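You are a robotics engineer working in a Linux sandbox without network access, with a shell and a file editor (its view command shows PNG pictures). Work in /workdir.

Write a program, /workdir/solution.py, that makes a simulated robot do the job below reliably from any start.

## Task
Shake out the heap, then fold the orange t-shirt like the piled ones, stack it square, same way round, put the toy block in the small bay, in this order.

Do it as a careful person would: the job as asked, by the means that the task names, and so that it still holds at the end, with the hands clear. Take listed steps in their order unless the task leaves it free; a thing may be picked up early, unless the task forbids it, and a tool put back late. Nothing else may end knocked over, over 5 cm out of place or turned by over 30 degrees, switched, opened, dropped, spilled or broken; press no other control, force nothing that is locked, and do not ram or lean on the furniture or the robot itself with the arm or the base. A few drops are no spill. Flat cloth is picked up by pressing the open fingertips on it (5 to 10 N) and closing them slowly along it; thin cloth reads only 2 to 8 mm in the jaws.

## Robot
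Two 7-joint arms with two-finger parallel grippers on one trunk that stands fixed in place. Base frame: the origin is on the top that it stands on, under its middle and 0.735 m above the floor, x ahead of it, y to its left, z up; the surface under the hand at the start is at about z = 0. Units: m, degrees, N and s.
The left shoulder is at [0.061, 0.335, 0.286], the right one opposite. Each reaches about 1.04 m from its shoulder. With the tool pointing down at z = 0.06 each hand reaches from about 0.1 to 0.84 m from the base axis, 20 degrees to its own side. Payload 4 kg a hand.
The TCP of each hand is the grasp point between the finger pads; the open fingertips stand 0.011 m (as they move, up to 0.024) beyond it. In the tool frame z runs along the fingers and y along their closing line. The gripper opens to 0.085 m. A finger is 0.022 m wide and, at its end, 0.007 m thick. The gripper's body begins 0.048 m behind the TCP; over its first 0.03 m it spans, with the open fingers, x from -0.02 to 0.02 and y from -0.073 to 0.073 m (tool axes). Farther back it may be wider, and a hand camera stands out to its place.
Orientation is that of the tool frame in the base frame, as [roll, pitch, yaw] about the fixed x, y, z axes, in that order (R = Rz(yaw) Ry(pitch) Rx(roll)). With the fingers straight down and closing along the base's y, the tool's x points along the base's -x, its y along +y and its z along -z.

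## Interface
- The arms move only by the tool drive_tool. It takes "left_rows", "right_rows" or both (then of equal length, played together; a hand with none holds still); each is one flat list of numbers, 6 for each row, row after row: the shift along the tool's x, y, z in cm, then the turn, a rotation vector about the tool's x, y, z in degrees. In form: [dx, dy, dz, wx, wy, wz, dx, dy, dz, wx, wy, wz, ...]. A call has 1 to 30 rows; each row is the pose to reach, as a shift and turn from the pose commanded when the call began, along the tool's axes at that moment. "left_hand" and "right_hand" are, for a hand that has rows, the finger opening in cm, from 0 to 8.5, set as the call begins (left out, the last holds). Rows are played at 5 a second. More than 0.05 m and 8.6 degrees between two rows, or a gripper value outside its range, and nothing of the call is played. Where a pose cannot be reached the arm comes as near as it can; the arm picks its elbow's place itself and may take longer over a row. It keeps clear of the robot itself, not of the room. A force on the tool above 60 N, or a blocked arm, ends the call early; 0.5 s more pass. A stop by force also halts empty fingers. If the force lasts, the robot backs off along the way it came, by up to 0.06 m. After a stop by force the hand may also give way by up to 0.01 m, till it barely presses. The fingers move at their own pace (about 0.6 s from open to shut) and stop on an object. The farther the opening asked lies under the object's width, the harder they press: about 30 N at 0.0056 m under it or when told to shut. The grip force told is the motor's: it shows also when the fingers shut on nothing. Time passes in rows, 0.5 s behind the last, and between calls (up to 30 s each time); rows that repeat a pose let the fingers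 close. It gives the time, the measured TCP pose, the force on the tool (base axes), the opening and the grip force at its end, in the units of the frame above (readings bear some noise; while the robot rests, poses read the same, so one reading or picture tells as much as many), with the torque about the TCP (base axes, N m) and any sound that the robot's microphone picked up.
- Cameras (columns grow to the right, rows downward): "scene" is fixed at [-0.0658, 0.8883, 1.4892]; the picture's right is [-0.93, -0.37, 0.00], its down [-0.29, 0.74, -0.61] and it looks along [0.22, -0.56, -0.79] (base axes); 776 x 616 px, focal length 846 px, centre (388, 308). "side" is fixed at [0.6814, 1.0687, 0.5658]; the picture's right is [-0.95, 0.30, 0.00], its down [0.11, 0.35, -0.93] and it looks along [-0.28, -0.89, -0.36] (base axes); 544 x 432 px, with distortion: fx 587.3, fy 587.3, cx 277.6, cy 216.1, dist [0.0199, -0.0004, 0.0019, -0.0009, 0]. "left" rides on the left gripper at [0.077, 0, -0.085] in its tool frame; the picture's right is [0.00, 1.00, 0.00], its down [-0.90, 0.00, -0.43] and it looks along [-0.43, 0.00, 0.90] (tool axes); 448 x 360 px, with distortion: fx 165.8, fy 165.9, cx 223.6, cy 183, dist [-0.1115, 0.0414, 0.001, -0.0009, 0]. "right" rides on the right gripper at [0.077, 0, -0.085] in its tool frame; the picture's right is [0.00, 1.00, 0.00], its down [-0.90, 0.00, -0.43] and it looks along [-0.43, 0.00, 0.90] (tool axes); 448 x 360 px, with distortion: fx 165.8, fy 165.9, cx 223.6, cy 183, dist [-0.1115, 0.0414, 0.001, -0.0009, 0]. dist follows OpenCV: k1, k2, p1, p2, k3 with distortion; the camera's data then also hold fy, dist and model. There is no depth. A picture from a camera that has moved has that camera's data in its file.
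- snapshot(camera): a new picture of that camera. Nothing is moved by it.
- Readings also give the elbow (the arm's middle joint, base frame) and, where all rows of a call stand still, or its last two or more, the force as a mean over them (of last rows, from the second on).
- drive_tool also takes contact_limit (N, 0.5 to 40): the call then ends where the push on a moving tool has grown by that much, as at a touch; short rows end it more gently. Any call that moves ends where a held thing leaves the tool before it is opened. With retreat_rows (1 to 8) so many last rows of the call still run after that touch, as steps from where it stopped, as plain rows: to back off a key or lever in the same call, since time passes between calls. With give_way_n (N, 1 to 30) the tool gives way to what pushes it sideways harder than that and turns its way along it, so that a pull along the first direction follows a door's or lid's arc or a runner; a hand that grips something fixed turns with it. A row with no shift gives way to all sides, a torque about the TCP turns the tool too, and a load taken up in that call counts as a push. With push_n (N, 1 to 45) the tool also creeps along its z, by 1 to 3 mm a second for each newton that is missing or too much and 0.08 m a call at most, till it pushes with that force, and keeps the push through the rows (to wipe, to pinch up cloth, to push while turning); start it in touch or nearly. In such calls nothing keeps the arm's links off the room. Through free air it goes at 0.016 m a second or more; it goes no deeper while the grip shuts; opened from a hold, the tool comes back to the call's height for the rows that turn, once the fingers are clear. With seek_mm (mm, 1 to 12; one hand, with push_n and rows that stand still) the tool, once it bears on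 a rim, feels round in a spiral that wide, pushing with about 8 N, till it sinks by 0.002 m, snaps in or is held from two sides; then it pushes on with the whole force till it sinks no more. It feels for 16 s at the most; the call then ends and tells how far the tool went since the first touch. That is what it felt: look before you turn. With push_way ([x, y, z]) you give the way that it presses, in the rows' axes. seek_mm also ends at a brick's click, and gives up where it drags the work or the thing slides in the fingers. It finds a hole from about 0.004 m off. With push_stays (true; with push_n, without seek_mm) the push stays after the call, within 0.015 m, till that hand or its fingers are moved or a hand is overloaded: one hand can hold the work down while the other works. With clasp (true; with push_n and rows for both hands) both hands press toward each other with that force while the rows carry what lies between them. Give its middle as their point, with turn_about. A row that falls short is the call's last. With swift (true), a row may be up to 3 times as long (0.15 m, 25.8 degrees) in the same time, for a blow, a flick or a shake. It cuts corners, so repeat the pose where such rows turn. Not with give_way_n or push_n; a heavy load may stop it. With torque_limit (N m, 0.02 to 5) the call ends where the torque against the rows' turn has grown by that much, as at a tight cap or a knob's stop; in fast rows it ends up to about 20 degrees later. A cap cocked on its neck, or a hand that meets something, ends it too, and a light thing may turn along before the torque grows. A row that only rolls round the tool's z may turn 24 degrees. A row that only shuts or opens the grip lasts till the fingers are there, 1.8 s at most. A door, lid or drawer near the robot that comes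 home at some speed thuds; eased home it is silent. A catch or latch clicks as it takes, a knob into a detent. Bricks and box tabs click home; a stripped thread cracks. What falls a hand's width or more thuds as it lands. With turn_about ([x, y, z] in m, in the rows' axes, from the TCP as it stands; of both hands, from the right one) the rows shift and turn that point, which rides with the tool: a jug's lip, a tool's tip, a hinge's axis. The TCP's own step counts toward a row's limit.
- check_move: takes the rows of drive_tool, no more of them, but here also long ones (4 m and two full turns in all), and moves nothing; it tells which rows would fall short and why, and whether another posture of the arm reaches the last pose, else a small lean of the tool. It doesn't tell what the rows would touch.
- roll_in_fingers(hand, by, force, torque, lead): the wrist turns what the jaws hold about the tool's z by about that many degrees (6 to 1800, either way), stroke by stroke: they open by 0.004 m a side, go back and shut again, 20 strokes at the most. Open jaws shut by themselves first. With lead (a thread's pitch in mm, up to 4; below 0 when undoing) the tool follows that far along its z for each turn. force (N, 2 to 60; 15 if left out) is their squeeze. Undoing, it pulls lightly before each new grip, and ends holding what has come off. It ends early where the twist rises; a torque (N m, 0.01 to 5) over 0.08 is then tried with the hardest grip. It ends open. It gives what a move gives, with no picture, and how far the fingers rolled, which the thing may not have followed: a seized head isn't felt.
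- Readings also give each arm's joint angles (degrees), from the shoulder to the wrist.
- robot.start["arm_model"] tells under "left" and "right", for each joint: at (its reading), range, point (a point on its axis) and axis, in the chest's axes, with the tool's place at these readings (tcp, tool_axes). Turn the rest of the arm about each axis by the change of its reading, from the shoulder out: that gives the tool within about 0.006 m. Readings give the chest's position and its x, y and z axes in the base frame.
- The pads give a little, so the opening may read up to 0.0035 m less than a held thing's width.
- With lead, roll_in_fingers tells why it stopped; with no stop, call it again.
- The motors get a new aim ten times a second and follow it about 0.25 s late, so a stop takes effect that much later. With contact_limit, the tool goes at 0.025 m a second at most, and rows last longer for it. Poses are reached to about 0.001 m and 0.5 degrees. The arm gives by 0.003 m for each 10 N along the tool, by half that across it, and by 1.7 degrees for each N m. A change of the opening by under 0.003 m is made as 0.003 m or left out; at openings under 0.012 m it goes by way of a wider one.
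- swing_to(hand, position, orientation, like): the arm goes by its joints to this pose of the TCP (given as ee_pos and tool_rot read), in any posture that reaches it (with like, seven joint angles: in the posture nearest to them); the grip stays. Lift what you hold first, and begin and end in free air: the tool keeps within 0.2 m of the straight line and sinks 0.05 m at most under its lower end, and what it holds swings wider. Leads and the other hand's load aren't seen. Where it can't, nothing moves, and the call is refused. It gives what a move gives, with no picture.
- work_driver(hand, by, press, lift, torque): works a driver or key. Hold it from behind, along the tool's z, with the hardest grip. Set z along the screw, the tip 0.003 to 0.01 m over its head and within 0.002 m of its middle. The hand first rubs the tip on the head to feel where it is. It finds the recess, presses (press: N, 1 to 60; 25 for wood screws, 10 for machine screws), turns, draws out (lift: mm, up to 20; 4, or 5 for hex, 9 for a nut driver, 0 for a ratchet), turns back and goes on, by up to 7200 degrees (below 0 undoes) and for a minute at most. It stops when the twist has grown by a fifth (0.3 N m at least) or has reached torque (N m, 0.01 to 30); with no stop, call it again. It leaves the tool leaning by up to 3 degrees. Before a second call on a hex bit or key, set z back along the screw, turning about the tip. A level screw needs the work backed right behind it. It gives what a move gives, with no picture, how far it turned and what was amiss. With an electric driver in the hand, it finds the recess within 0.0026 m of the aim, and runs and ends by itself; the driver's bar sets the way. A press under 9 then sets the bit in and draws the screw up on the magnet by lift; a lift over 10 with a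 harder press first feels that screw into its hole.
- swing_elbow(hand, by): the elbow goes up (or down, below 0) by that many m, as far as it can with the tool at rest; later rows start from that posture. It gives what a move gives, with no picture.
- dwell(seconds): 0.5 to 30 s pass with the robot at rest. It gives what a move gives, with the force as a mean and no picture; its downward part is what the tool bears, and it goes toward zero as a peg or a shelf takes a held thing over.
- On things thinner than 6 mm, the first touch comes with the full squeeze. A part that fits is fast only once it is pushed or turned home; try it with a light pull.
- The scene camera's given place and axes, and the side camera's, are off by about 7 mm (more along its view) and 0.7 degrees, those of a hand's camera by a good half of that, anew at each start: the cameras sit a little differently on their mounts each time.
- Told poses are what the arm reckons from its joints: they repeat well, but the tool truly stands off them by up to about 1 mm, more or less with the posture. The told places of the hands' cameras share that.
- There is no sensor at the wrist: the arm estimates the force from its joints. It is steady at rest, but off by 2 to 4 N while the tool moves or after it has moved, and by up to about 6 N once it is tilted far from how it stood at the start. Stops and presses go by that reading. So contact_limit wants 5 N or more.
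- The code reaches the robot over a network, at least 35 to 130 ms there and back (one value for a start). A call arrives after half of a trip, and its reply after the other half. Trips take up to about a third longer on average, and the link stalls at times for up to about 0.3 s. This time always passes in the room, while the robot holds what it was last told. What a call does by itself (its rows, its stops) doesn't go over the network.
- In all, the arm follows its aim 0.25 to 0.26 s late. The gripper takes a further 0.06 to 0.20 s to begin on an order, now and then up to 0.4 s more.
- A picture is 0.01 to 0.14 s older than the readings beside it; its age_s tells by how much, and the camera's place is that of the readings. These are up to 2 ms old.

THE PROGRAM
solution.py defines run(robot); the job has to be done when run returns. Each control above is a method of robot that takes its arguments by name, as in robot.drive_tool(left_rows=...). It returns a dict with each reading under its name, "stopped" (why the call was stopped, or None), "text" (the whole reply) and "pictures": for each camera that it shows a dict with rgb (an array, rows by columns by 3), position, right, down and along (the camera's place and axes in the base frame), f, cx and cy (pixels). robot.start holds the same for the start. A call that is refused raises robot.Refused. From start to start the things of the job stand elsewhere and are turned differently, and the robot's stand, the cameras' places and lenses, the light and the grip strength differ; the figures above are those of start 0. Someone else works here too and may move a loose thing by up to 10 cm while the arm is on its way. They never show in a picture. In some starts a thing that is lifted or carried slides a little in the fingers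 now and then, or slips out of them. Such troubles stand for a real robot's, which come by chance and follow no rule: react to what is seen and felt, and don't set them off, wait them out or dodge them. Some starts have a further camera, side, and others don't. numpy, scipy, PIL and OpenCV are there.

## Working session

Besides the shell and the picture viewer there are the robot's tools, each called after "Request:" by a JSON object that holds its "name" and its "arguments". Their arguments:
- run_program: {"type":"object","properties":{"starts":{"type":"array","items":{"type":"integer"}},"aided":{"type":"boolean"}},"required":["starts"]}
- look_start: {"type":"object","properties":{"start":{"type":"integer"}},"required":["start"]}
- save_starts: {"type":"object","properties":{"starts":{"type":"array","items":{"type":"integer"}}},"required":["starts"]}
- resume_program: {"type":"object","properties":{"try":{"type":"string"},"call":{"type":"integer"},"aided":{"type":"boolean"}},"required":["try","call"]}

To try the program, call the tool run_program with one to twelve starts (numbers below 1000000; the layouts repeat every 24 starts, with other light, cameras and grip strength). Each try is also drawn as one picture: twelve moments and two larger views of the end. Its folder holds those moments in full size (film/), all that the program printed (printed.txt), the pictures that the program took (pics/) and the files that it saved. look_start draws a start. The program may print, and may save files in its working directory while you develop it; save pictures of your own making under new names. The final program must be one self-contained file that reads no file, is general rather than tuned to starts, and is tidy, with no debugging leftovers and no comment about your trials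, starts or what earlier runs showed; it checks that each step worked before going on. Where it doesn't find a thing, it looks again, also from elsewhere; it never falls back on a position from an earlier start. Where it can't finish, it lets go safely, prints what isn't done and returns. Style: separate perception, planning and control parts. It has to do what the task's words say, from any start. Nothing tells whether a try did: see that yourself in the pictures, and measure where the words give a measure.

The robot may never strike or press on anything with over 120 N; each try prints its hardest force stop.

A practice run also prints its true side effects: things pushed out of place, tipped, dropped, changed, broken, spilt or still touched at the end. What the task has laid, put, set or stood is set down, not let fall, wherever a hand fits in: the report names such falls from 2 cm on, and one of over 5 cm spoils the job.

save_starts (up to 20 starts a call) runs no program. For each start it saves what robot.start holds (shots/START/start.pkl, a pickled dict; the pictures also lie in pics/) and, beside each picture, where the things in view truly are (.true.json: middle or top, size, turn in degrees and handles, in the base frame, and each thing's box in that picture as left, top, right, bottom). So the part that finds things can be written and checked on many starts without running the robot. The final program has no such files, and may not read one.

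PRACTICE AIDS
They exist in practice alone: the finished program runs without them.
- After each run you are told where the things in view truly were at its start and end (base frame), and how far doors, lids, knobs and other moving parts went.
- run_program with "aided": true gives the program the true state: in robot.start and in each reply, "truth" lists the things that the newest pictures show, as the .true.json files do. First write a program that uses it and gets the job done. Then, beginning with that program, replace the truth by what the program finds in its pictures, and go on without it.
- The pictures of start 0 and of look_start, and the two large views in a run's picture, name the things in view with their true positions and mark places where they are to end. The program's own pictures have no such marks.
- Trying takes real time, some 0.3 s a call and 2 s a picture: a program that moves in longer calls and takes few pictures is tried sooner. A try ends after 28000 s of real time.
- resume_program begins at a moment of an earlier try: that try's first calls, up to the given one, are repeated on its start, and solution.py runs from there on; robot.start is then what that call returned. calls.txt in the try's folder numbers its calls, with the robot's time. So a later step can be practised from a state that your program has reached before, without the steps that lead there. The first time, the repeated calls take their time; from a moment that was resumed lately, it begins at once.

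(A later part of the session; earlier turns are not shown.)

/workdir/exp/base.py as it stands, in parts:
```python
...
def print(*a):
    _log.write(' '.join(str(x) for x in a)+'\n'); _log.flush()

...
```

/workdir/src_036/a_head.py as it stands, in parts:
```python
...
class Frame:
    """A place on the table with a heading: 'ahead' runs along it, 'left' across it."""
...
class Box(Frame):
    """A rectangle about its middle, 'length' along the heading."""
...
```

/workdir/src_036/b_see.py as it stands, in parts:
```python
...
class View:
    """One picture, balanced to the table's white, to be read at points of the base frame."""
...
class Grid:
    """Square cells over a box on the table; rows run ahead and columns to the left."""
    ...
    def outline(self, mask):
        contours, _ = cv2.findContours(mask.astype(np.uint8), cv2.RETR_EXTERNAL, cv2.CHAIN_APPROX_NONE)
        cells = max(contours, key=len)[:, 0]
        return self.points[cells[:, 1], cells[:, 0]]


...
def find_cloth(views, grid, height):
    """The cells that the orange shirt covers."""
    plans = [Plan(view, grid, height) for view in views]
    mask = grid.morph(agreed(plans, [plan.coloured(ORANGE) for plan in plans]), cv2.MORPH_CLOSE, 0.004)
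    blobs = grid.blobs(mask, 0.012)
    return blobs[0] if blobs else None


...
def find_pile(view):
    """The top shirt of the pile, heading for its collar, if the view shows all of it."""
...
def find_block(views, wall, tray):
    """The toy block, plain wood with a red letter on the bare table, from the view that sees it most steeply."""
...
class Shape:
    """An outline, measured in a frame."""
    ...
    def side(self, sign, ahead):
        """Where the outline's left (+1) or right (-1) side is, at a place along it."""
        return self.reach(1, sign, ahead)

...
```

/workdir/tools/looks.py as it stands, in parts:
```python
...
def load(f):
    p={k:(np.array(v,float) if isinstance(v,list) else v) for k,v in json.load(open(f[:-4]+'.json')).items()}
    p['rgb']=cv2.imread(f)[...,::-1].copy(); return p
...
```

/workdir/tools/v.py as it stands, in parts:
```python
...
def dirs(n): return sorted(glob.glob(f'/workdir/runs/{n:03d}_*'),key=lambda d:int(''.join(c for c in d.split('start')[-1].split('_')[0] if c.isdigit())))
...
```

View /workdir/out/b.png

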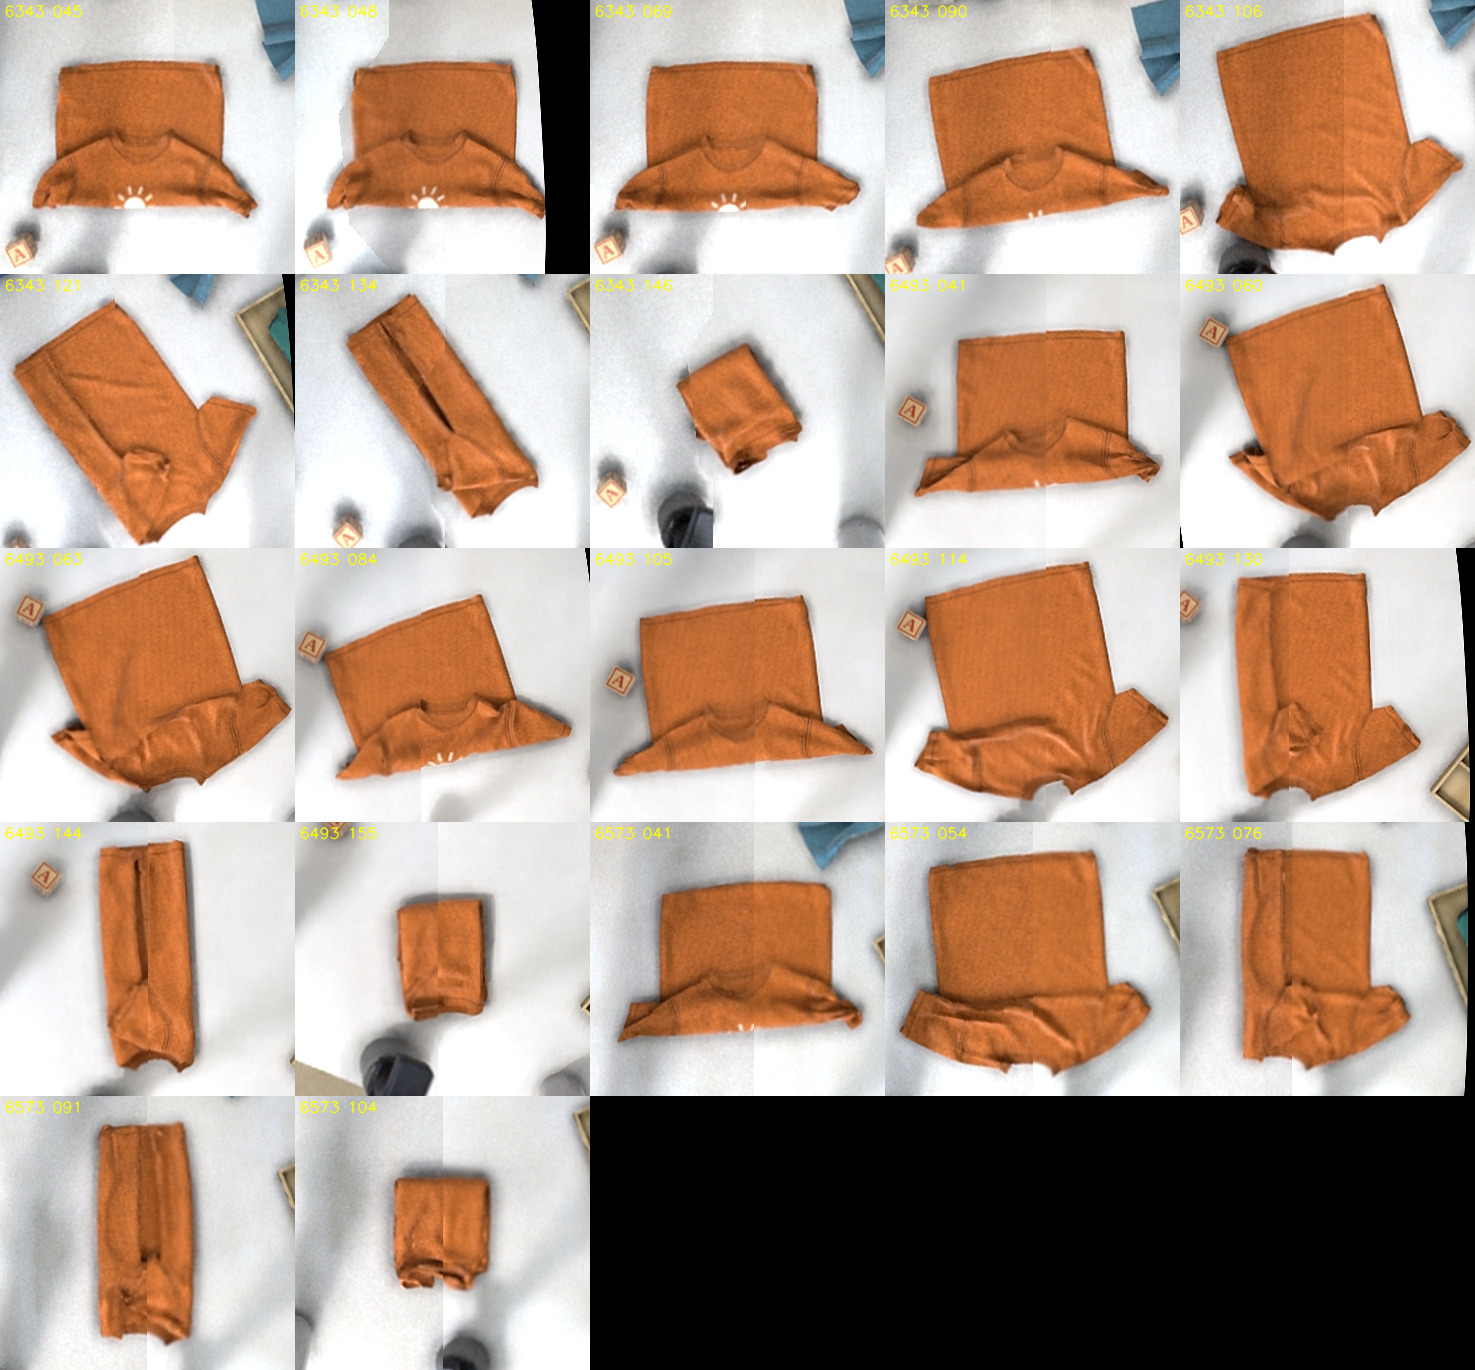

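```bash
cd /workdir && cat > tools/blockmoves.py <<'E'
"""python -m tools.blockmoves RUN..: the block's place in every close hand picture of a clean run"""
from tools.looks import *
for r in sys.argv[1:]:
  for d in dirs(int(r)):
    C={h:cal(d,h) for h in S.HANDS}
    first=[S.View(load(f),0.0853,C[f.split('_')[-1][:-4]]) if f.endswith(('left.png','right.png')) else S.View(load(f)) for f in sorted(glob.glob(d+'/pics/000_*.png'))]
    wall=S.Frame((2,0),0); seen=[]
    for f in sorted(glob.glob(d+'/pics/*.png')):
        h=f.split('_')[-1][:-4]
        if h not in S.HANDS or '/000_' in f: continue
        v=S.View(load(f),0.02,C[h])
        try: b=S.find_block([v],wall,None)
        except Exception: b=None
        if b is not None and np.linalg.norm(v.position[:2]-b.origin)<0.3: seen.append((os.path.basename(f)[:3],b.origin))
    calls=[l.split() for l in open(d+'/calls.txt').read().strip().split('\n')]
    snaps=[int(c[0]) for c in calls if c[-1]=='snapshot']
    print(d[-4:],' '.join('%s(%.0f,%.0f)'%(n,*(1000*p)) for n,p in seen),'| snaps',snaps[-8:],len(calls))
E
python -m tools.blockmoves 036 037
```

```text
6343 173(20,149) 177(17,152) | snaps [109, 118, 119, 121, 135, 142, 146, 160] 160
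6360 041(343,272) 061(343,272) 077(344,273) 092(344,273) 104(343,273) 130(347,271) 139(346,271) | snaps [74, 83, 84, 86, 101, 105, 113, 128] 128
6386 013(297,300) 020(296,300) 052(297,298) 070(298,302) 087(298,301) 099(297,301) 128(302,296) 133(302,300) | snaps [69, 78, 79, 81, 97, 102, 107, 127] 127
6411 012(390,467) 018(390,467) 070(388,468) 122(388,464) 127(388,463) | snaps [66, 76, 77, 79, 92, 98, 102, 119] 119
6438 045(385,290) 063(385,290) 080(386,291) 096(386,291) 107(386,291) 134(385,291) 137(385,291) | snaps [75, 84, 85, 87, 103, 107, 110, 124] 124
6466 060(359,562) 077(361,563) 102(361,563) 127(362,556) 131(364,555) | snaps [72, 81, 82, 84, 97, 102, 106, 123] 123
6493 012(387,257) 019(387,257) 041(387,258) 060(385,252) 063(387,257) 084(386,255) 105(388,258) 130(387,257) 144(387,257) 155(387,257) 181(388,256) 188(387,257) | snaps [117, 126, 127, 129, 145, 149, 155, 169] 169
6520 034(373,567) 054(373,568) 070(374,569) 100(374,569) 126(374,563) 130(375,562) | snaps [67, 79, 80, 82, 96, 101, 105, 122] 122
6545 012(331,237) 018(330,237) 046(332,239) 065(332,238) 082(333,240) 096(333,239) 108(333,237) 134(336,239) 137(335,239) | snaps [77, 86, 87, 89, 104, 108, 111, 127] 127
6573 013(359,401) 020(358,401) 076(359,405) 104(358,405) 132(359,401) 137(358,401) 153(350,32) 157(349,36) | snaps [83, 85, 101, 106, 110, 124, 128, 145] 145
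6599 033(301,579) 044(300,583) 071(303,583) 086(302,584) 099(302,583) 124(302,579) 128(303,578) | snaps [69, 79, 80, 82, 95, 100, 104, 120] 120
6607 079(15,152) 104(15,152) 132(19,150) 137(20,149) | snaps [74, 83, 84, 86, 100, 107, 111, 125] 125
6625 008(371,419) 016(371,420) 073(370,421) 129(369,419) 132(369,419) | snaps [69, 79, 80, 82, 98, 103, 106, 124] 124
6652 018(378,430) 038(381,433) 057(380,433) 075(380,434) 090(381,433) 102(379,434) 128(381,431) 132(382,430) | snaps [72, 81, 82, 84, 98, 103, 107, 123] 123
6677 009(368,339) 015(368,339) 067(370,343) 082(369,343) 093(369,343) 121(370,341) 125(370,341) | snaps [65, 74, 75, 77, 92, 97, 101, 117] 117
6704 010(311,282) 017(311,282) 039(311,281) 058(311,281) 075(312,283) 091(311,283) 103(312,283) 129(313,281) 132(313,282) | snaps [72, 81, 82, 84, 99, 104, 107, 129] 129
6729 012(356,423) 018(355,422) 069(354,423) 127(356,423) 130(355,423) | snaps [77, 79, 80, 82, 97, 102, 105, 124] 124
6755 010(381,448) 019(379,448) 058(382,451) 077(383,449) 091(383,448) 104(383,447) 130(381,448) 135(380,446) | snaps [72, 82, 83, 85, 99, 104, 108, 126] 126
6780 037(386,406) 055(386,406) 073(385,415) 087(386,406) 126(383,412) 131(382,410) | snaps [70, 80, 81, 83, 97, 102, 106, 123] 123
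6806 041(315,387) 056(315,387) 070(315,389) 086(314,388) 097(314,388) 123(314,389) 128(316,389) | snaps [69, 78, 79, 81, 95, 100, 104, 119] 119
6834 013(352,318) 019(352,318) 042(352,316) 061(352,317) 078(353,317) 092(352,317) 104(354,318) 128(352,317) 132(348,316) | snaps [73, 82, 83, 85, 98, 103, 107, 123] 123
6859 010(310,290) 017(310,290) 040(309,289) 053(309,289) 071(310,290) 087(310,290) 100(310,290) 127(311,287) 133(311,284) | snaps [69, 79, 80, 82, 97, 102, 107, 125] 125
6884 013(388,272) 020(387,272) 127(389,272) 131(387,274) | snaps [70, 80, 81, 83, 98, 102, 106, 121] 121
6910 041(380,270) 067(380,270) 085(380,271) 100(380,272) 111(380,271) 137(379,270) 142(376,271) | snaps [79, 88, 89, 91, 106, 110, 115, 134] 134
```

Request:
{"name": "run_program", "arguments": {"starts": [6919,6936,6962,6987,7014,7042,7069,7095,7120,7145,7173,7199]}}

```text
start 6919: the program ran to its end; ended at 285 s after 143 calls; force stops 0; side effects: none; picture: runs/038_start6919/film.png
truly, at the start (base frame, m): orange t-shirt middle [0.48, 0.159, 0.032], its own corners (two of the hem, then the upper outer ends) [[0.435, 0.093, 0.001], [0.473, 0.155, 0.001], [0.588, 0.137, 0.001], [0.386, 0.163, 0.001]], the middle of its top edge [0.55, 0.211, 0.005], 21% lying open; toy block middle [0.02, 0.149, 0.02], turned -25.0 degrees; small bay top [0.453, -0.422, 0.005], turned -41.0 degrees; folded teal t-shirt middle [0.563, -0.292, 0.036], turned -40.0 degrees; folded blue t-shirt middle [0.576, -0.285, 0.015], turned -43.0 degrees; memory tray middle [0.545, -0.318, 0.009], turned -41.0 degrees; packet of rubber bands middle [0.615, 0.275, 0.03], turned -45.0 degrees; packet of paper clips middle [0.532, 0.352, 0.021], turned -42.0 degrees; packet of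 labels middle [0.452, 0.426, 0.025], turned -48.0 degrees; packet of price tags middle [0.689, 0.189, 0.025], turned -48.0 degrees; blue towel middle [0.773, -0.099, 0.01], its own corners [[0.811, -0.322, 0.001], [0.995, -0.193, 0.001], [0.665, 0.116, 0.001], [0.569, -0.035, 0.001]], 59% lying open
truly, at the end (base frame, m): orange t-shirt middle [0.562, -0.292, 0.061], its own corners (two of the hem, then the upper outer ends) [[0.582, -0.188, 0.052], [0.655, -0.249, 0.053], [0.56, -0.209, 0.06], [0.609, -0.305, 0.06]], the middle of its top edge [0.621, -0.193, 0.047], 25% lying open; toy block middle [0.458, -0.421, 0.025], turned -131.0 degrees; small bay top [0.453, -0.422, 0.005], turned -41.0 degrees; folded teal t-shirt middle [0.563, -0.292, 0.036], turned -40.0 degrees; memory tray middle [0.545, -0.318, 0.009], turned -41.0 degrees; folded blue t-shirt middle [0.576, -0.285, 0.015], turned -43.0 degrees
The shirt is folded and stacked, and the block is in the small bay.

start 6936: the program ran to its end; ended at 282 s after 130 calls; force stops 0; side effects: none; picture: runs/038_start6936/film.png
truly, at the start (base frame, m): orange t-shirt middle [0.646, -0.04, 0.032], its own corners (two of the hem, then the upper outer ends) [[0.567, -0.034, 0.001], [0.64, -0.036, 0.001], [0.682, -0.145, 0.001], [0.602, 0.043, 0.001]], the middle of its top edge [0.726, -0.074, 0.005], 21% lying open; toy block middle [0.347, 0.271, 0.02], turned -72.0 degrees; small bay top [0.247, -0.442, 0.005], turned -83.0 degrees; folded teal t-shirt middle [0.415, -0.418, 0.036], turned -82.0 degrees; folded blue t-shirt middle [0.429, -0.42, 0.015], turned -85.0 degrees; memory tray middle [0.385, -0.425, 0.009], turned -83.0 degrees
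truly, at the end (base frame, m): orange t-shirt middle [0.411, -0.421, 0.06], its own corners (two of the hem, then the upper outer ends) [[0.5, -0.369, 0.052], [0.514, -0.45, 0.058], [0.47, -0.381, 0.065], [0.445, -0.465, 0.069]], the middle of its top edge [0.512, -0.398, 0.05], 26% lying open; toy block middle [0.252, -0.441, 0.025], turned 97.0 degrees; small bay top [0.247, -0.442, 0.005], turned -83.0 degrees; folded teal t-shirt middle [0.415, -0.418, 0.036], turned -82.0 degrees; memory tray middle [0.385, -0.425, 0.009], turned -83.0 degrees; folded blue t-shirt middle [0.429, -0.42, 0.015], turned -85.0 degrees
The shirt is folded and stacked, and the block is in the small bay.

start 6962: the program ran to its end; ended at 268 s after 131 calls; force stops 0; side effects: none; picture: runs/038_start6962/film.png
truly, at the start (base frame, m): orange t-shirt middle [0.666, 0.065, 0.032], its own corners (two of the hem, then the upper outer ends) [[0.588, 0.055, 0.001], [0.659, 0.068, 0.001], [0.722, -0.031, 0.001], [0.606, 0.137, 0.001]], the middle of its top edge [0.752, 0.048, 0.005], 21% lying open; toy block middle [0.301, 0.299, 0.02], turned -73.0 degrees; small bay top [0.204, -0.505, 0.005], turned -83.0 degrees; folded teal t-shirt middle [0.372, -0.479, 0.036], turned -81.0 degrees; folded blue t-shirt middle [0.386, -0.48, 0.015], turned -84.0 degrees; memory tray middle [0.342, -0.487, 0.009], turned -83.0 degrees; blue towel middle [0.677, -0.417, 0.01], its own corners [[0.546, -0.601, 0.001], [0.767, -0.64, 0.001], [0.752, -0.189, 0.001], [0.578, -0.227, 0.001]], 59% lying open
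truly, at the end (base frame, m): orange t-shirt middle [0.366, -0.479, 0.06], its own corners (two of the hem, then the upper outer ends) [[0.456, -0.428, 0.056], [0.47, -0.522, 0.055], [0.419, -0.442, 0.062], [0.412, -0.522, 0.067]], the middle of its top edge [0.471, -0.45, 0.048], 27% lying open; toy block middle [0.206, -0.506, 0.025], turned 7.0 degrees; small bay top [0.204, -0.505, 0.005], turned -83.0 degrees; folded teal t-shirt middle [0.372, -0.479, 0.036], turned -81.0 degrees; memory tray middle [0.342, -0.487, 0.009], turned -83.0 degrees; folded blue t-shirt middle [0.386, -0.48, 0.015], turned -84.0 degrees
The shirt is folded and stacked, and the block is in the small bay.

start 6987: the program ran to its end; ended at 243 s after 117 calls; force stops 0; side effects: none; picture: runs/038_start6987/film.png
truly, at the start (base frame, m): orange t-shirt middle [0.709, 0.169, 0.032], its own corners (two of the hem, then the upper outer ends) [[0.632, 0.151, 0.001], [0.702, 0.171, 0.001], [0.774, 0.08, 0.001], [0.643, 0.235, 0.001]], the middle of its top edge [0.796, 0.16, 0.005], 20% lying open; toy block middle [0.388, 0.463, 0.02], turned -97.0 degrees; small bay top [0.234, -0.313, 0.005], turned -68.0 degrees; folded teal t-shirt middle [0.39, -0.246, 0.036], turned -67.0 degrees; folded blue t-shirt middle [0.403, -0.25, 0.015], turned -69.0 degrees; memory tray middle [0.363, -0.261, 0.009], turned -68.0 degrees; blue towel middle [0.727, -0.267, 0.01], its own corners [[0.596, -0.451, 0.001], [0.817, -0.49, 0.001], [0.802, -0.039, 0.001], [0.628, -0.077, 0.001]], 59% lying open
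truly, at the end (base frame, m): orange t-shirt middle [0.385, -0.245, 0.06], its own corners (two of the hem, then the upper outer ends) [[0.46, -0.166, 0.054], [0.488, -0.234, 0.054], [0.403, -0.18, 0.062], [0.425, -0.289, 0.061]], the middle of its top edge [0.48, -0.2, 0.051], 26% lying open; toy block middle [0.239, -0.31, 0.025], turned -158.0 degrees; small bay top [0.234, -0.313, 0.005], turned -68.0 degrees; folded teal t-shirt middle [0.39, -0.246, 0.036], turned -67.0 degrees; memory tray middle [0.363, -0.261, 0.009], turned -68.0 degrees; folded blue t-shirt middle [0.403, -0.25, 0.015], turned -69.0 degrees
The shirt is folded and stacked, and the block is in the small bay.

start 7014: the program ran to its end; ended at 243 s after 123 calls; force stops 0; side effects: none; picture: runs/038_start7014/film.png
truly, at the start (base frame, m): orange t-shirt middle [0.631, -0.012, 0.032], its own corners (two of the hem, then the upper outer ends) [[0.552, -0.016, 0.001], [0.624, -0.008, 0.001], [0.681, -0.11, 0.001], [0.576, 0.065, 0.001]], the middle of its top edge [0.715, -0.034, 0.005], 20% lying open; toy block middle [0.385, 0.291, 0.02], turned -67.0 degrees; small bay top [0.257, -0.448, 0.005], turned -92.0 degrees; folded teal t-shirt middle [0.427, -0.45, 0.036], turned -91.0 degrees; folded blue t-shirt middle [0.437, -0.459, 0.015], turned -93.0 degrees; memory tray middle [0.396, -0.452, 0.009], turned -92.0 degrees; blue towel middle [0.727, -0.417, 0.01], its own corners [[0.596, -0.601, 0.001], [0.817, -0.64, 0.001], [0.802, -0.189, 0.001], [0.628, -0.227, 0.001]], 59% lying open
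truly, at the end (base frame, m): orange t-shirt middle [0.422, -0.447, 0.061], its own corners (two of the hem, then the upper outer ends) [[0.495, -0.418, 0.055], [0.518, -0.491, 0.059], [0.48, -0.409, 0.062], [0.453, -0.491, 0.064]], the middle of its top edge [0.532, -0.455, 0.048], 27% lying open; toy block middle [0.255, -0.45, 0.025], turned -2.0 degrees; small bay top [0.257, -0.448, 0.005], turned -92.0 degrees; folded teal t-shirt middle [0.427, -0.45, 0.036], turned -91.0 degrees; memory tray middle [0.396, -0.452, 0.009], turned -92.0 degrees; folded blue t-shirt middle [0.437, -0.459, 0.015], turned -93.0 degrees
The shirt is folded and stacked, and the block is in the small bay.

start 7042: the program ran to its end; ended at 261 s after 133 calls; force stops 0; side effects: none; picture: runs/038_start7042/film.png
truly, at the start (base frame, m): orange t-shirt middle [0.681, 0.275, 0.032], its own corners (two of the hem, then the upper outer ends) [[0.603, 0.288, 0.001], [0.675, 0.28, 0.001], [0.708, 0.169, 0.001], [0.644, 0.362, 0.001]], the middle of its top edge [0.758, 0.235, 0.005], 21% lying open; toy block middle [0.363, 0.556, 0.02], turned -99.0 degrees; small bay top [0.21, -0.212, 0.005], turned -89.0 degrees; folded teal t-shirt middle [0.38, -0.205, 0.036], turned -87.0 degrees; folded blue t-shirt middle [0.391, -0.211, 0.015], turned -90.0 degrees; memory tray middle [0.349, -0.209, 0.009], turned -89.0 degrees
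truly, at the end (base frame, m): orange t-shirt middle [0.367, -0.204, 0.06], its own corners (two of the hem, then the upper outer ends) [[0.471, -0.165, 0.058], [0.484, -0.252, 0.056], [0.393, -0.143, 0.058], [0.388, -0.256, 0.061]], the middle of its top edge [0.472, -0.212, 0.054], 25% lying open; toy block middle [0.214, -0.215, 0.025], turned -178.0 degrees; small bay top [0.21, -0.212, 0.005], turned -89.0 degrees; folded teal t-shirt middle [0.38, -0.205, 0.036], turned -87.0 degrees; memory tray middle [0.349, -0.209, 0.009], turned -89.0 degrees; folded blue t-shirt middle [0.391, -0.211, 0.015], turned -90.0 degrees; brown shipping box back bottom flap middle [0.011, -0.191, -0.123], turned to 0.0 degrees (shut 90.0, open 0.0); brown shipping box front bottom flap middle [0.011, -0.021, -0.133], turned to 0.0 degrees (shut 90.0, open 0.0); brown shipping box left bottom flap middle [0.015, 0.014, -0.126], turned to 0.0 degrees (shut 90.0, open 0.0)
truly, parts that move: brown shipping box left bottom flap turns from 90 (shut) to 0 (open) degrees: 0 at the start, 0 to 0 on the way, 0 at the end; brown shipping box front bottom flap turns from 90 (shut) to 0 (open) degrees: 0 at the start, 0 to 0 on the way, 0 at the end; brown shipping box back bottom flap turns from 90 (shut) to 0 (open) degrees: 0 at the start, 0 to 0 on the way, 0 at the end
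The shirt is folded and stacked, and the block is in the small bay.

start 7069: the program ran to its end; ended at 246 s after 115 calls; force stops 0; side effects: none; picture: runs/038_start7069/film.png
truly, at the start (base frame, m): orange t-shirt middle [0.646, -0.011, 0.032], its own corners (two of the hem, then the upper outer ends) [[0.568, 0.003, 0.001], [0.64, -0.006, 0.001], [0.672, -0.118, 0.001], [0.61, 0.077, 0.001]], the middle of its top edge [0.723, -0.051, 0.005], 20% lying open; toy block middle [0.389, 0.256, 0.02], turned -108.0 degrees; small bay top [0.238, -0.431, 0.005], turned -108.0 degrees; folded teal t-shirt middle [0.401, -0.48, 0.036], turned -107.0 degrees; folded blue t-shirt middle [0.407, -0.49, 0.015], turned -109.0 degrees; memory tray middle [0.37, -0.473, 0.009], turned -108.0 degrees
truly, at the end (base frame, m): orange t-shirt middle [0.401, -0.471, 0.06], its own corners (two of the hem, then the upper outer ends) [[0.49, -0.467, 0.059], [0.476, -0.535, 0.061], [0.462, -0.463, 0.065], [0.421, -0.532, 0.068]], the middle of its top edge [0.505, -0.497, 0.048], 27% lying open; toy block middle [0.24, -0.432, 0.025], turned 72.0 degrees; small bay top [0.238, -0.431, 0.005], turned -108.0 degrees; folded teal t-shirt middle [0.401, -0.48, 0.036], turned -107.0 degrees; memory tray middle [0.37, -0.473, 0.009], turned -108.0 degrees; folded blue t-shirt middle [0.407, -0.49, 0.015], turned -109.0 degrees
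truly, parts that move: brown shipping box front bottom flap turns from 90 (shut) to 0 (open) degrees: 0 at the start, 0 to 0 on the way, 0 at the end
The shirt is folded and stacked, and the block is in the small bay.

start 7095: the program ran to its end; ended at 275 s after 130 calls; force stops 0; side effects: none; picture: runs/038_start7095/film.png
truly, at the start (base frame, m): orange t-shirt middle [0.62, 0.034, 0.032], its own corners (two of the hem, then the upper outer ends) [[0.542, 0.021, 0.001], [0.613, 0.037, 0.001], [0.679, -0.059, 0.001], [0.557, 0.104, 0.001]], the middle of its top edge [0.706, 0.02, 0.005], 20% lying open; toy block middle [0.385, 0.367, 0.02], turned -74.0 degrees; small bay top [0.243, -0.357, 0.005], turned -92.0 degrees; folded teal t-shirt middle [0.413, -0.359, 0.036], turned -91.0 degrees; folded blue t-shirt middle [0.424, -0.369, 0.015], turned -93.0 degrees; memory tray middle [0.382, -0.362, 0.009], turned -92.0 degrees
truly, at the end (base frame, m): orange t-shirt middle [0.405, -0.358, 0.061], its own corners (two of the hem, then the upper outer ends) [[0.491, -0.315, 0.052], [0.508, -0.423, 0.052], [0.459, -0.337, 0.066], [0.437, -0.412, 0.072]], the middle of its top edge [0.507, -0.352, 0.048], 26% lying open; toy block middle [0.245, -0.36, 0.025], turned -91.0 degrees; small bay top [0.243, -0.357, 0.005], turned -92.0 degrees; folded teal t-shirt middle [0.413, -0.359, 0.036], turned -91.0 degrees; memory tray middle [0.382, -0.362, 0.009], turned -92.0 degrees; folded blue t-shirt middle [0.424, -0.369, 0.015], turned -93.0 degrees
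The shirt is folded and stacked, and the block is in the small bay.

start 7120: the program ran to its end; ended at 238 s after 120 calls; force stops 0; side effects: none; picture: runs/038_start7120/film.png
truly, at the start (base frame, m): orange t-shirt middle [0.645, 0.215, 0.032], its own corners (two of the hem, then the upper outer ends) [[0.565, 0.215, 0.001], [0.638, 0.219, 0.001], [0.688, 0.114, 0.001], [0.594, 0.295, 0.001]], the middle of its top edge [0.727, 0.188, 0.005], 20% lying open; toy block middle [0.373, 0.562, 0.02], turned -97.0 degrees; small bay top [0.223, -0.242, 0.005], turned -73.0 degrees; folded teal t-shirt middle [0.384, -0.187, 0.036], turned -71.0 degrees; folded blue t-shirt middle [0.397, -0.188, 0.015], turned -74.0 degrees; memory tray middle [0.355, -0.2, 0.009], turned -73.0 degrees
truly, at the end (base frame, m): orange t-shirt middle [0.383, -0.19, 0.06], its own corners (two of the hem, then the upper outer ends) [[0.468, -0.136, 0.053], [0.478, -0.192, 0.063], [0.407, -0.125, 0.062], [0.442, -0.241, 0.07]], the middle of its top edge [0.478, -0.138, 0.049], 25% lying open; toy block middle [0.229, -0.243, 0.025], turned -163.0 degrees; small bay top [0.223, -0.242, 0.005], turned -73.0 degrees; folded teal t-shirt middle [0.384, -0.187, 0.036], turned -71.0 degrees; memory tray middle [0.355, -0.2, 0.009], turned -73.0 degrees; folded blue t-shirt middle [0.397, -0.188, 0.015], turned -74.0 degrees
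The shirt is folded and stacked, and the block is in the small bay.

start 7145: the program ran to its end; ended at 280 s after 134 calls; force stops 0; side effects: none; picture: runs/038_start7145/film.png
truly, at the start (base frame, m): orange t-shirt middle [0.63, 0.015, 0.032], its own corners (two of the hem, then the upper outer ends) [[0.556, -0.015, 0.001], [0.622, 0.016, 0.001], [0.709, -0.062, 0.001], [0.553, 0.07, 0.001]], the middle of its top edge [0.716, 0.021, 0.005], 21% lying open; toy block middle [0.336, 0.238, 0.02], turned -86.0 degrees; small bay top [0.175, -0.555, 0.005], turned -93.0 degrees; folded teal t-shirt middle [0.345, -0.562, 0.036], turned -92.0 degrees; folded blue t-shirt middle [0.355, -0.573, 0.015], turned -95.0 degrees
truly, at the end (base frame, m): orange t-shirt middle [0.344, -0.56, 0.061], its own corners (two of the hem, then the upper outer ends) [[0.43, -0.525, 0.055], [0.434, -0.617, 0.054], [0.412, -0.547, 0.059], [0.38, -0.618, 0.072]], the middle of its top edge [0.455, -0.561, 0.048], 28% lying open; toy block middle [0.179, -0.557, 0.025], turned 176.0 degrees; small bay top [0.175, -0.555, 0.005], turned -93.0 degrees; folded teal t-shirt middle [0.345, -0.562, 0.036], turned -92.0 degrees; memory tray middle [0.314, -0.564, 0.009], turned -93.0 degrees; folded blue t-shirt middle [0.355, -0.573, 0.015], turned -95.0 degrees
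The shirt is folded and stacked, and the block is in the small bay.

start 7173: the program ran to its end; ended at 274 s after 142 calls; force stops 0; side effects: none; picture: runs/038_start7173/film.png
truly, at the start (base frame, m): orange t-shirt middle [0.637, 0.138, 0.032], its own corners (two of the hem, then the upper outer ends) [[0.559, 0.124, 0.001], [0.63, 0.14, 0.001], [0.698, 0.046, 0.001], [0.573, 0.207, 0.001]], the middle of its top edge [0.723, 0.125, 0.005], 21% lying open; toy block middle [0.359, 0.4, 0.02], turned -104.0 degrees; small bay top [0.217, -0.449, 0.005], turned -69.0 degrees; folded teal t-shirt middle [0.375, -0.385, 0.036], turned -68.0 degrees; folded blue t-shirt middle [0.388, -0.388, 0.015], turned -71.0 degrees; memory tray middle [0.347, -0.399, 0.009], turned -69.0 degrees; blue towel middle [0.727, -0.317, 0.01], its own corners [[0.596, -0.501, 0.001], [0.817, -0.54, 0.001], [0.802, -0.089, 0.001], [0.628, -0.127, 0.001]], 59% lying open; packet of labels middle [0.871, 0.282, 0.025], turned -93.0 degrees; packet of paper clips middle [0.875, 0.173, 0.021], turned -87.0 degrees
truly, at the end (base frame, m): orange t-shirt middle [0.363, -0.387, 0.062], its own corners (two of the hem, then the upper outer ends) [[0.442, -0.319, 0.054], [0.486, -0.392, 0.052], [0.363, -0.316, 0.059], [0.416, -0.43, 0.069]], the middle of its top edge [0.457, -0.354, 0.054], 25% lying open; toy block middle [0.213, -0.448, 0.025], turned 20.0 degrees; small bay top [0.217, -0.449, 0.005], turned -69.0 degrees; folded teal t-shirt middle [0.375, -0.385, 0.036], turned -68.0 degrees; memory tray middle [0.347, -0.399, 0.009], turned -69.0 degrees; folded blue t-shirt middle [0.388, -0.388, 0.015], turned -71.0 degrees
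The shirt is folded and stacked, and the block is in the small bay.

start 7199: the program ran to its end; ended at 250 s after 114 calls; force stops 0; side effects: none; picture: runs/038_start7199/film.png
truly, at the start (base frame, m): orange t-shirt middle [0.597, 0.271, 0.032], its own corners (two of the hem, then the upper outer ends) [[0.518, 0.274, 0.001], [0.59, 0.275, 0.001], [0.637, 0.168, 0.001], [0.549, 0.353, 0.001]], the middle of its top edge [0.678, 0.241, 0.005], 21% lying open; toy block middle [0.302, 0.579, 0.02], turned -81.0 degrees; small bay top [0.173, -0.102, 0.005], turned -98.0 degrees; folded teal t-shirt middle [0.342, -0.122, 0.036], turned -97.0 degrees; folded blue t-shirt middle [0.351, -0.137, 0.015], turned -99.0 degrees; memory tray middle [0.311, -0.121, 0.009], turned -98.0 degrees; blue towel middle [0.677, -0.117, 0.01], its own corners [[0.546, -0.301, 0.001], [0.767, -0.34, 0.001], [0.752, 0.111, 0.001], [0.578, 0.073, 0.001]], 59% lying open
truly, at the end (base frame, m): orange t-shirt middle [0.333, -0.122, 0.06], its own corners (two of the hem, then the upper outer ends) [[0.443, -0.09, 0.057], [0.418, -0.175, 0.054], [0.375, -0.075, 0.058], [0.371, -0.183, 0.069]], the middle of its top edge [0.445, -0.135, 0.052], 27% lying open; toy block middle [0.17, -0.109, 0.025], turned 172.0 degrees; small bay top [0.173, -0.102, 0.005], turned -98.0 degrees; folded teal t-shirt middle [0.342, -0.122, 0.036], turned -97.0 degrees; memory tray middle [0.311, -0.121, 0.009], turned -98.0 degrees; folded blue t-shirt middle [0.351, -0.137, 0.015], turned -99.0 degrees; brown shipping box back wall middle [0.055, -0.141, -0.123], turned to 178.0 degrees (shut 90.0, open 0.0); brown shipping box back bottom flap middle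 [-0.039, -0.141, -0.123], turned to 0.0 degrees (shut 90.0, open 0.0); brown shipping box right bottom flap middle [-0.035, -0.176, -0.13], turned to -0.0 degrees (shut 90.0, open 0.0); brown shipping box left wall middle [0.055, 0.064, -0.126], turned to 2.0 degrees (shut 90.0, open 0.0)
truly, parts that move: brown shipping box left wall turns from 90 (shut) to 0 (open) degrees: 2 at the start, 2 to 2 on the way, 2 at the end; brown shipping box left bottom flap turns from 90 (shut) to 0 (open) degrees: 0 at the start, 0 to 0 on the way, 0 at the end; brown shipping box front bottom flap turns from 90 (shut) to 0 (open) degrees: 0 at the start, 0 to 0 on the way, 0 at the end; brown shipping box back wall turns from 90 (shut) to 0 (open) degrees: 178 at the start, 178 to 178 on the way, 178 at the end; brown shipping box back bottom flap turns from 90 (shut) to 0 (open) degrees: 0 at the start, 0 to 0 on the way, 0 at the end; brown shipping box right bottom flap turns from 90 (shut) to 0 (open) degrees: -0 at the start, -0 to -0 on the way, -0 at the end
The shirt is folded and stacked, and the block is in the small bay.
```

```bash
cd /workdir && python -m tools.judge 038
```

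```text
start      pileL pileW | fitL fitW minL minW | past pile F L B R | stick F L B R | offA offL turn | calls time
 6919/ 7  210  172 |  214  160  226  173 |    8   -1   -8  -14 |    5    6    6    9 |    6    1    6 | 143 284.7 
 6936/ 0  209  172 |  206  182  218  206 |    4    5  -10    8 |   12    6    3   16 |    4   -6    2 | 130 281.6 
 6962/ 2  208  171 |  213  188  225  207 |    4    5   -8   13 |   11    4    1   15 |    5   -5   -1 | 131 268.1 
 6987/ 3  208  172 |  207  180  221  185 |    3    4  -10   -8 |   10    3    3    3 |    6    5    2 | 117 242.9 
 7014/ 6  208  170 |  214  185  224  192 |    2    9   -7   -1 |    7    3    4    6 |    1    7   -1 | 123 243.2 
 7042/10  209  171 |  212  175  224  189 |   -3    8   -6    2 |    9    9    1    7 |    3    1   -3 | 133 261.0 
 7069/13  208  172 |  215  185  224  189 |    4    8   -8   -8 |    7    2    3    3 |    5    7    1 | 115 245.8 
 7095/15  210  171 |  205  187  217  201 |   -5    6   -7    6 |    8    3    4   12 |    1   -0    0 | 130 274.6 
 7120/16  208  172 |  212  163  220  176 |    2   -4  -10   -9 |    6    6    2    7 |    5   -1    1 | 120 238.2 
 7145/17  211  171 |  214  187  223  199 |    3    5   -9    5 |    4    2    5   10 |    6   -1   -1 | 134 279.5 
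 7173/21  210  173 |  204  170  213  181 |  -12    4   -2  -13 |    6    7    3    7 |   -6    7    2 | 142 274.5 
 7199/23  209  172 |  215  183  225  193 |    3    5   -4   -2 |   10    7    2    3 |    3    4   -0 | 114 249.6 
mean  211  179  222  191    1    4   -7   -1    8    5    3    8    3    2
sd      4    9    4   11    5    4    2    8    2    2    1    4    3    4
```

View /workdir/out/a.png

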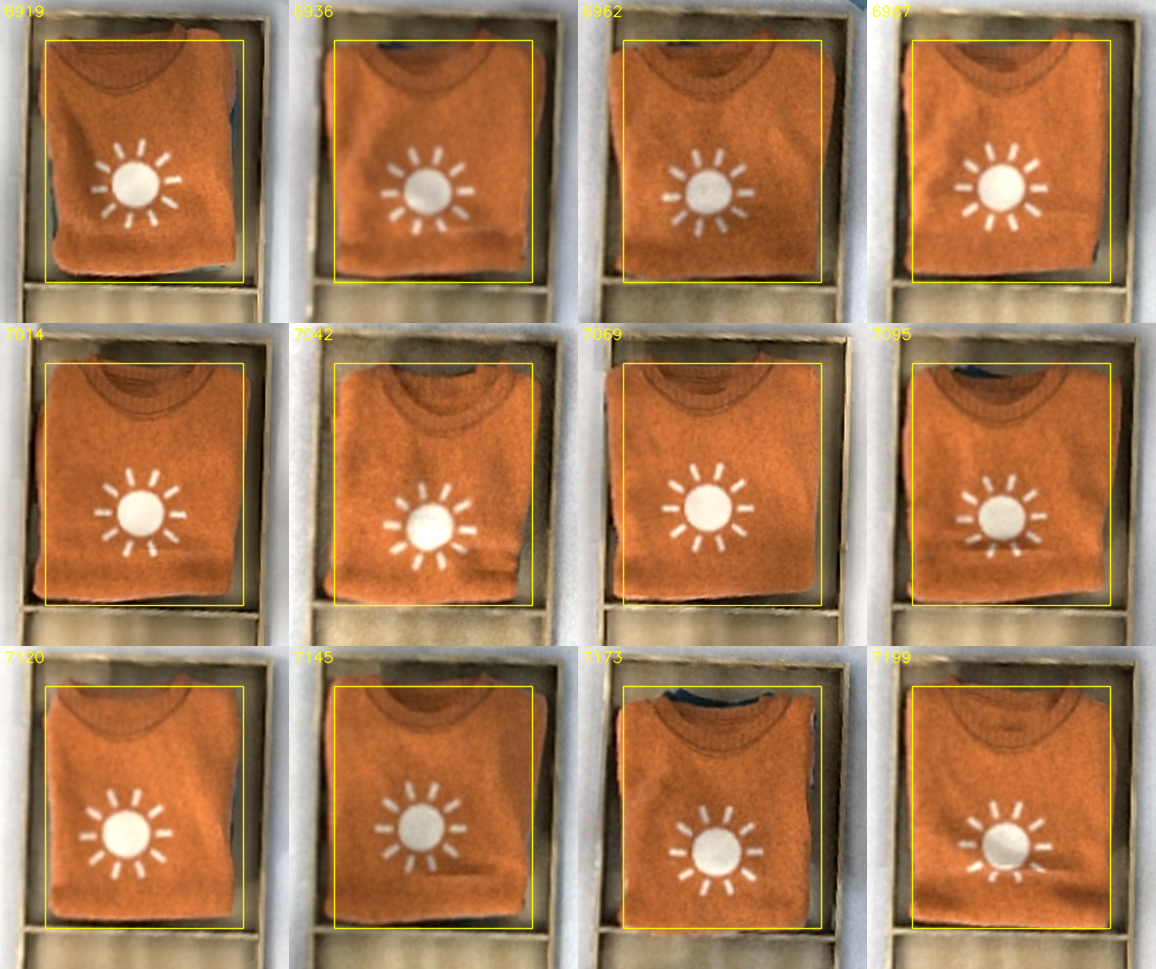

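```bash
cd /workdir && cat tools/flare.py | head -40; cat > tools/profile.py <<'E'
"""python -m tools.profile RUN..: side profiles of the stacked shirt (clean runs), in the pile's frame"""
from tools.looks import *
import pickle
ST=[-0.09,-0.06,-0.03,0,0.03,0.06,0.085]
def final(d):
    c=cal(d,'right'); V=[S.View(load(f),0.02,c) for f in sorted(glob.glob(d+'/pics/*_right.png'))[1:]]
    P=top=None
    for v in V:
        if v.camera['along'][2]>-0.8: continue
        try: q=S.find_pile(v)
        except Exception: q=None
        if q is not None and np.linalg.norm(v.position[:2]-q.origin)<0.08: P=q; top=None
        elif P is not None and np.linalg.norm(v.position[:2]-P.origin)<0.06: top=v
    g=S.Grid(S.Box(P.origin,P.heading,.36,.36),0.001); o=g.outline(S.find_cloth([top],g,0.062))
    return P,top,o
if __name__=='__main__':
  R={}
  for r in sys.argv[1:]:
    for d in dirs(int(r)):
        P,top,o=final(d); sh=S.Shape(o,P)
        L=[sh.side(1,a) for a in ST]; Rr=[-sh.side(-1,a) for a in ST]
        R[d]=np.r_[L,Rr]*1000
        print(d[-4:],'%2d'%(int(d[-4:])%24),' '.join('%4.0f'%x for x in R[d][:7]),'|',' '.join('%4.0f'%x for x in R[d][7:]),'|',' '.join('%4.0f'%x for x in R[d][:7]+R[d][7:]))
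  A=np.array(list(R.values())); A=np.c_[A,A[:,:7]+A[:,7:]]
  print('mean   ',' '.join('%4.0f'%x for x in A.mean(0))); print('sd     ',' '.join('%4.1f'%x for x in A.std(0)))
  pickle.dump(R,open('out/profile.pkl','wb'))
E
python -m tools.profile 035 036 037 038
```

```text
"""python -m tools.flare RUN..: widths before and after the carry"""
from tools.s import *
import re
for run in map(int,sys.argv[1:]):
  for d in dirs(run):
    L=open(d+'/log.txt').read().split('\n'); A=lambda s:np.rint(1000*np.array(s.split(),float)).astype(int)
    k=[i for i,l in enumerate(L) if l.startswith('= stack')]
    if not k: continue
    k=k[0]; b=[l for l in L[:k] if l.startswith('= is_halved')]; a=[l for l in L[k:] if l.startswith('= is_stacked')]
    if not a or 'widths' not in a[0]: continue
    g=lambda l:re.search(r'\] (\S+) (\S+) x (\S+) all \[(.*?)\] widths \[(.*?)\]',l); s=g([x for x in b if 'False' in x][-1]); b=g(b[-1]); a=g(a[0])
    j=max(i for i in range(k) if re.search(r"_hand': 0[,}]",L[i])); e=next(i for i in range(j+1,k) if 'left_hand' in L[i])
    T=lambda i:float(re.search(r' t (\S+)',L[i])[1])
    print(d.split('start')[-1],'strip',A(s[4])[0],A(s[5]),'| table',A(b[4])[0],A(b[5]),'| pile',A(a[4])[0],A(a[5]),'turn %d'%(float(a[1])-float(b[1])),'t %.0f'%(T(e)-T(j)),'swings',sum('swing_' in l for l in L[j:e]))
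6055  7   86   80   77   81   85   90   86 |   80   83   86   89   92   95   96 |  166  163  163  170  177  185  182
6073  1  103  103  100   97   99   98   95 |   79   85   88   91   92   94   95 |  182  188  188  188  191  192  190
6100  4   86   86   90   98   99   98   97 |   80   82   80   82   85   90   94 |  166  168  170  180  184  188  191
6125  5   96   93   92   93   93   95   92 |   84   84   85   90   93   98   96 |  180  177  177  183  186  193  188
6152  8   88   86   87   93   97   97   97 |   84   86   84   84   85   85   82 |  172  172  171  177  182  182  179
6177  9  101  101   99   98   98   97   96 |   82   85   90   90   91   94   94 |  183  186  189  188  189  191  190
6203 11   83   81   87   89   94   95   93 |   81   80   80   85   90   95   93 |  164  161  167  174  184  190  186
6228 12   99   92   95   98   98   97   91 |   79   80   83   87   92   95   94 |  178  172  178  185  190  192  185
6254 14   95   88   86   86   85   87   88 |   75   74   75   82   86   88   89 |  170  162  161  168  171  175  177
6279 15   97   91   94   96  100   99   98 |   83   87   92   96  102  105  105 |  180  178  186  192  202  204  203
6308 20   81   80   78   81   85   91   85 |   78   83   87   90   92   95   95 |  159  163  165  171  177  186  180
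6334 22   92   86   88   92   96   98   98 |   83   83   83   83   83   83   83 |  175  169  171  175  179  181  181
6343  7   78   73   75   82   85   87   85 |   78   79   81   85   92   95   90 |  156  152  156  167  177  182  175
6360  0   88   85   90   98  100   99   98 |   79   80   80   82   84   84   86 |  167  165  170  180  184  183  184
6386  2   87   89   97   99   99   99   97 |   79   82   86   88   87   88   93 |  166  171  183  187  186  187  190
6411  3   79   80   81   94  100  101   96 |   74   73   77   82   86   91   92 |  153  153  158  176  186  192  188
6438  6   93   91   90   97   97   98   98 |   74   80   85   87   92   96   95 |  167  171  175  184  189  194  193
6466 10   90   96  101  102  102  103  103 |   86   85   81   84   83   80   75 |  176  181  182  186  185  183  178
6493 13   87   83   82   84   80   77   74 |   78   78   81   82   91   95   94 |  165  161  163  166  171  172  168
6520 16   86   83   83   89   89   91   94 |   77   79   81   84   89   92   90 |  163  162  164  173  178  183  184
6545 17  102   98   97  100   98   98   98 |   78   79   82   86   88   88   89 |  180  177  179  186  186  186  187
6573 21   99   93   91   94   95   95   94 |   84   88   96  103  105  107  106 |  183  181  187  197  200  202  200
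6599 23   90   88   89   93   99   98   95 |   82   85   84   87   91   93   90 |  172  173  173  180  190  191  185
6607  7   93   81   79   80   80   80   68 |   80   84   85   88   90   89   92 |  173  165  164  168  170  169  160
6625  1   92   88   85   86   90   98   98 |   81   83   88   91   96   99   99 |  173  171  173  177  186  197  197
6652  4   93   93   95   98   99   98   98 |   76   79   81   83   84   83   84 |  169  172  176  181  183  181  182
6677  5   90   89   90   93   98   98   97 |   76   76   79   89   97  103  103 |  166  165  169  182  195  201  200
6704  8   92   90   87   89   98   98   98 |   80   82   80   85   87   87   86 |  172  172  167  174  185  185  184
6729  9   97   94   97   98   97   97   89 |   77   84   86   90   94   98   98 |  174  178  183  188  191  195  187
6755 11   99   98   98  102  102  102  101 |   80   82   85   87   89   91   91 |  179  180  183  189  191  193  192
6780 12   90   86   91   92   92   91   91 |   86   90   96  104  106  107  108 |  176  176  187  196  198  198  199
6806 14   87   89   99  101   99  101  101 |   77   79   82   86   88   90   90 |  164  168  181  187  187  191  191
6834 18   87   86   91   93   93   92   93 |   79   79   79   83   85   87   85 |  166  165  170  176  178  179  178
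6859 19   86   84   83   88   98   99   96 |   73   78   83   86   88   89   88 |  159  162  166  174  186  188  184
6884 20   86   85   82   82   85   85   81 |   80   82   85   88   91   93   98 |  166  167  167  170  176  178  179
6910 22   92   93   98  100  100  100  100 |   77   79   80   79   79   80   79 |  169  172  178  179  179  180  179
6919  7   79   78   78   82   88   93   92 |   81   81   79   77   76   75   78 |  160  159  157  159  164  168  170
6936  0   85   82   85   93   99   99   98 |   82   83   86   88   91  102  101 |  167  165  171  181  190  201  199
6962  2   95   91   89   99   99   98   99 |   84   85   86   93   99  108  100 |  179  176  175  192  198  206  199
6987  3   96   94   94   95   97   98   98 |   73   80   82   85   87   86   84 |  169  174  176  180  184  184  182
7014  6  103   95   93  100  101   98   85 |   77   81   85   88   89   92   94 |  180  176  178  188  190  190  179
7042 10  102   90   88   88   87   92   86 |   74   78   82   89   92   97   96 |  176  168  170  177  179  189  182
7069 13   99   97  101  101  100  100  101 |   81   83   83   86   87   87   87 |  180  180  184  187  187  187  188
7095 15   91   91   95  100  100   99   97 |   83   82   84   92   95  101  100 |  174  173  179  192  195  200  197
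7120 16   83   81   81   82   84   89   85 |   79   80   76   76   79   86   84 |  162  161  157  158  163  175  169
7145 17   99   93   98   97   99   99   98 |   81   84   82   87   92  100   98 |  180  177  180  184  191  199  196
7173 21   93   86   87   91   98   98   98 |   77   77   80   79   78   80   81 |  170  163  167  170  176  178  179
7199 23   88   88   89   90   96   99   98 |   89   88   90   91   93   90   89 |  177  176  179  181  189  189  187
mean      91   89   90   93   95   96   94   80   82   84   87   90   92   92  171  170  173  180  184  188  185
sd       6.6  6.2  6.9  6.5  6.1  5.4  7.0  3.5  3.5  4.4  5.3  6.1  7.5  7.3  7.5  7.9  8.8  8.9  8.5  8.9  9.1
```

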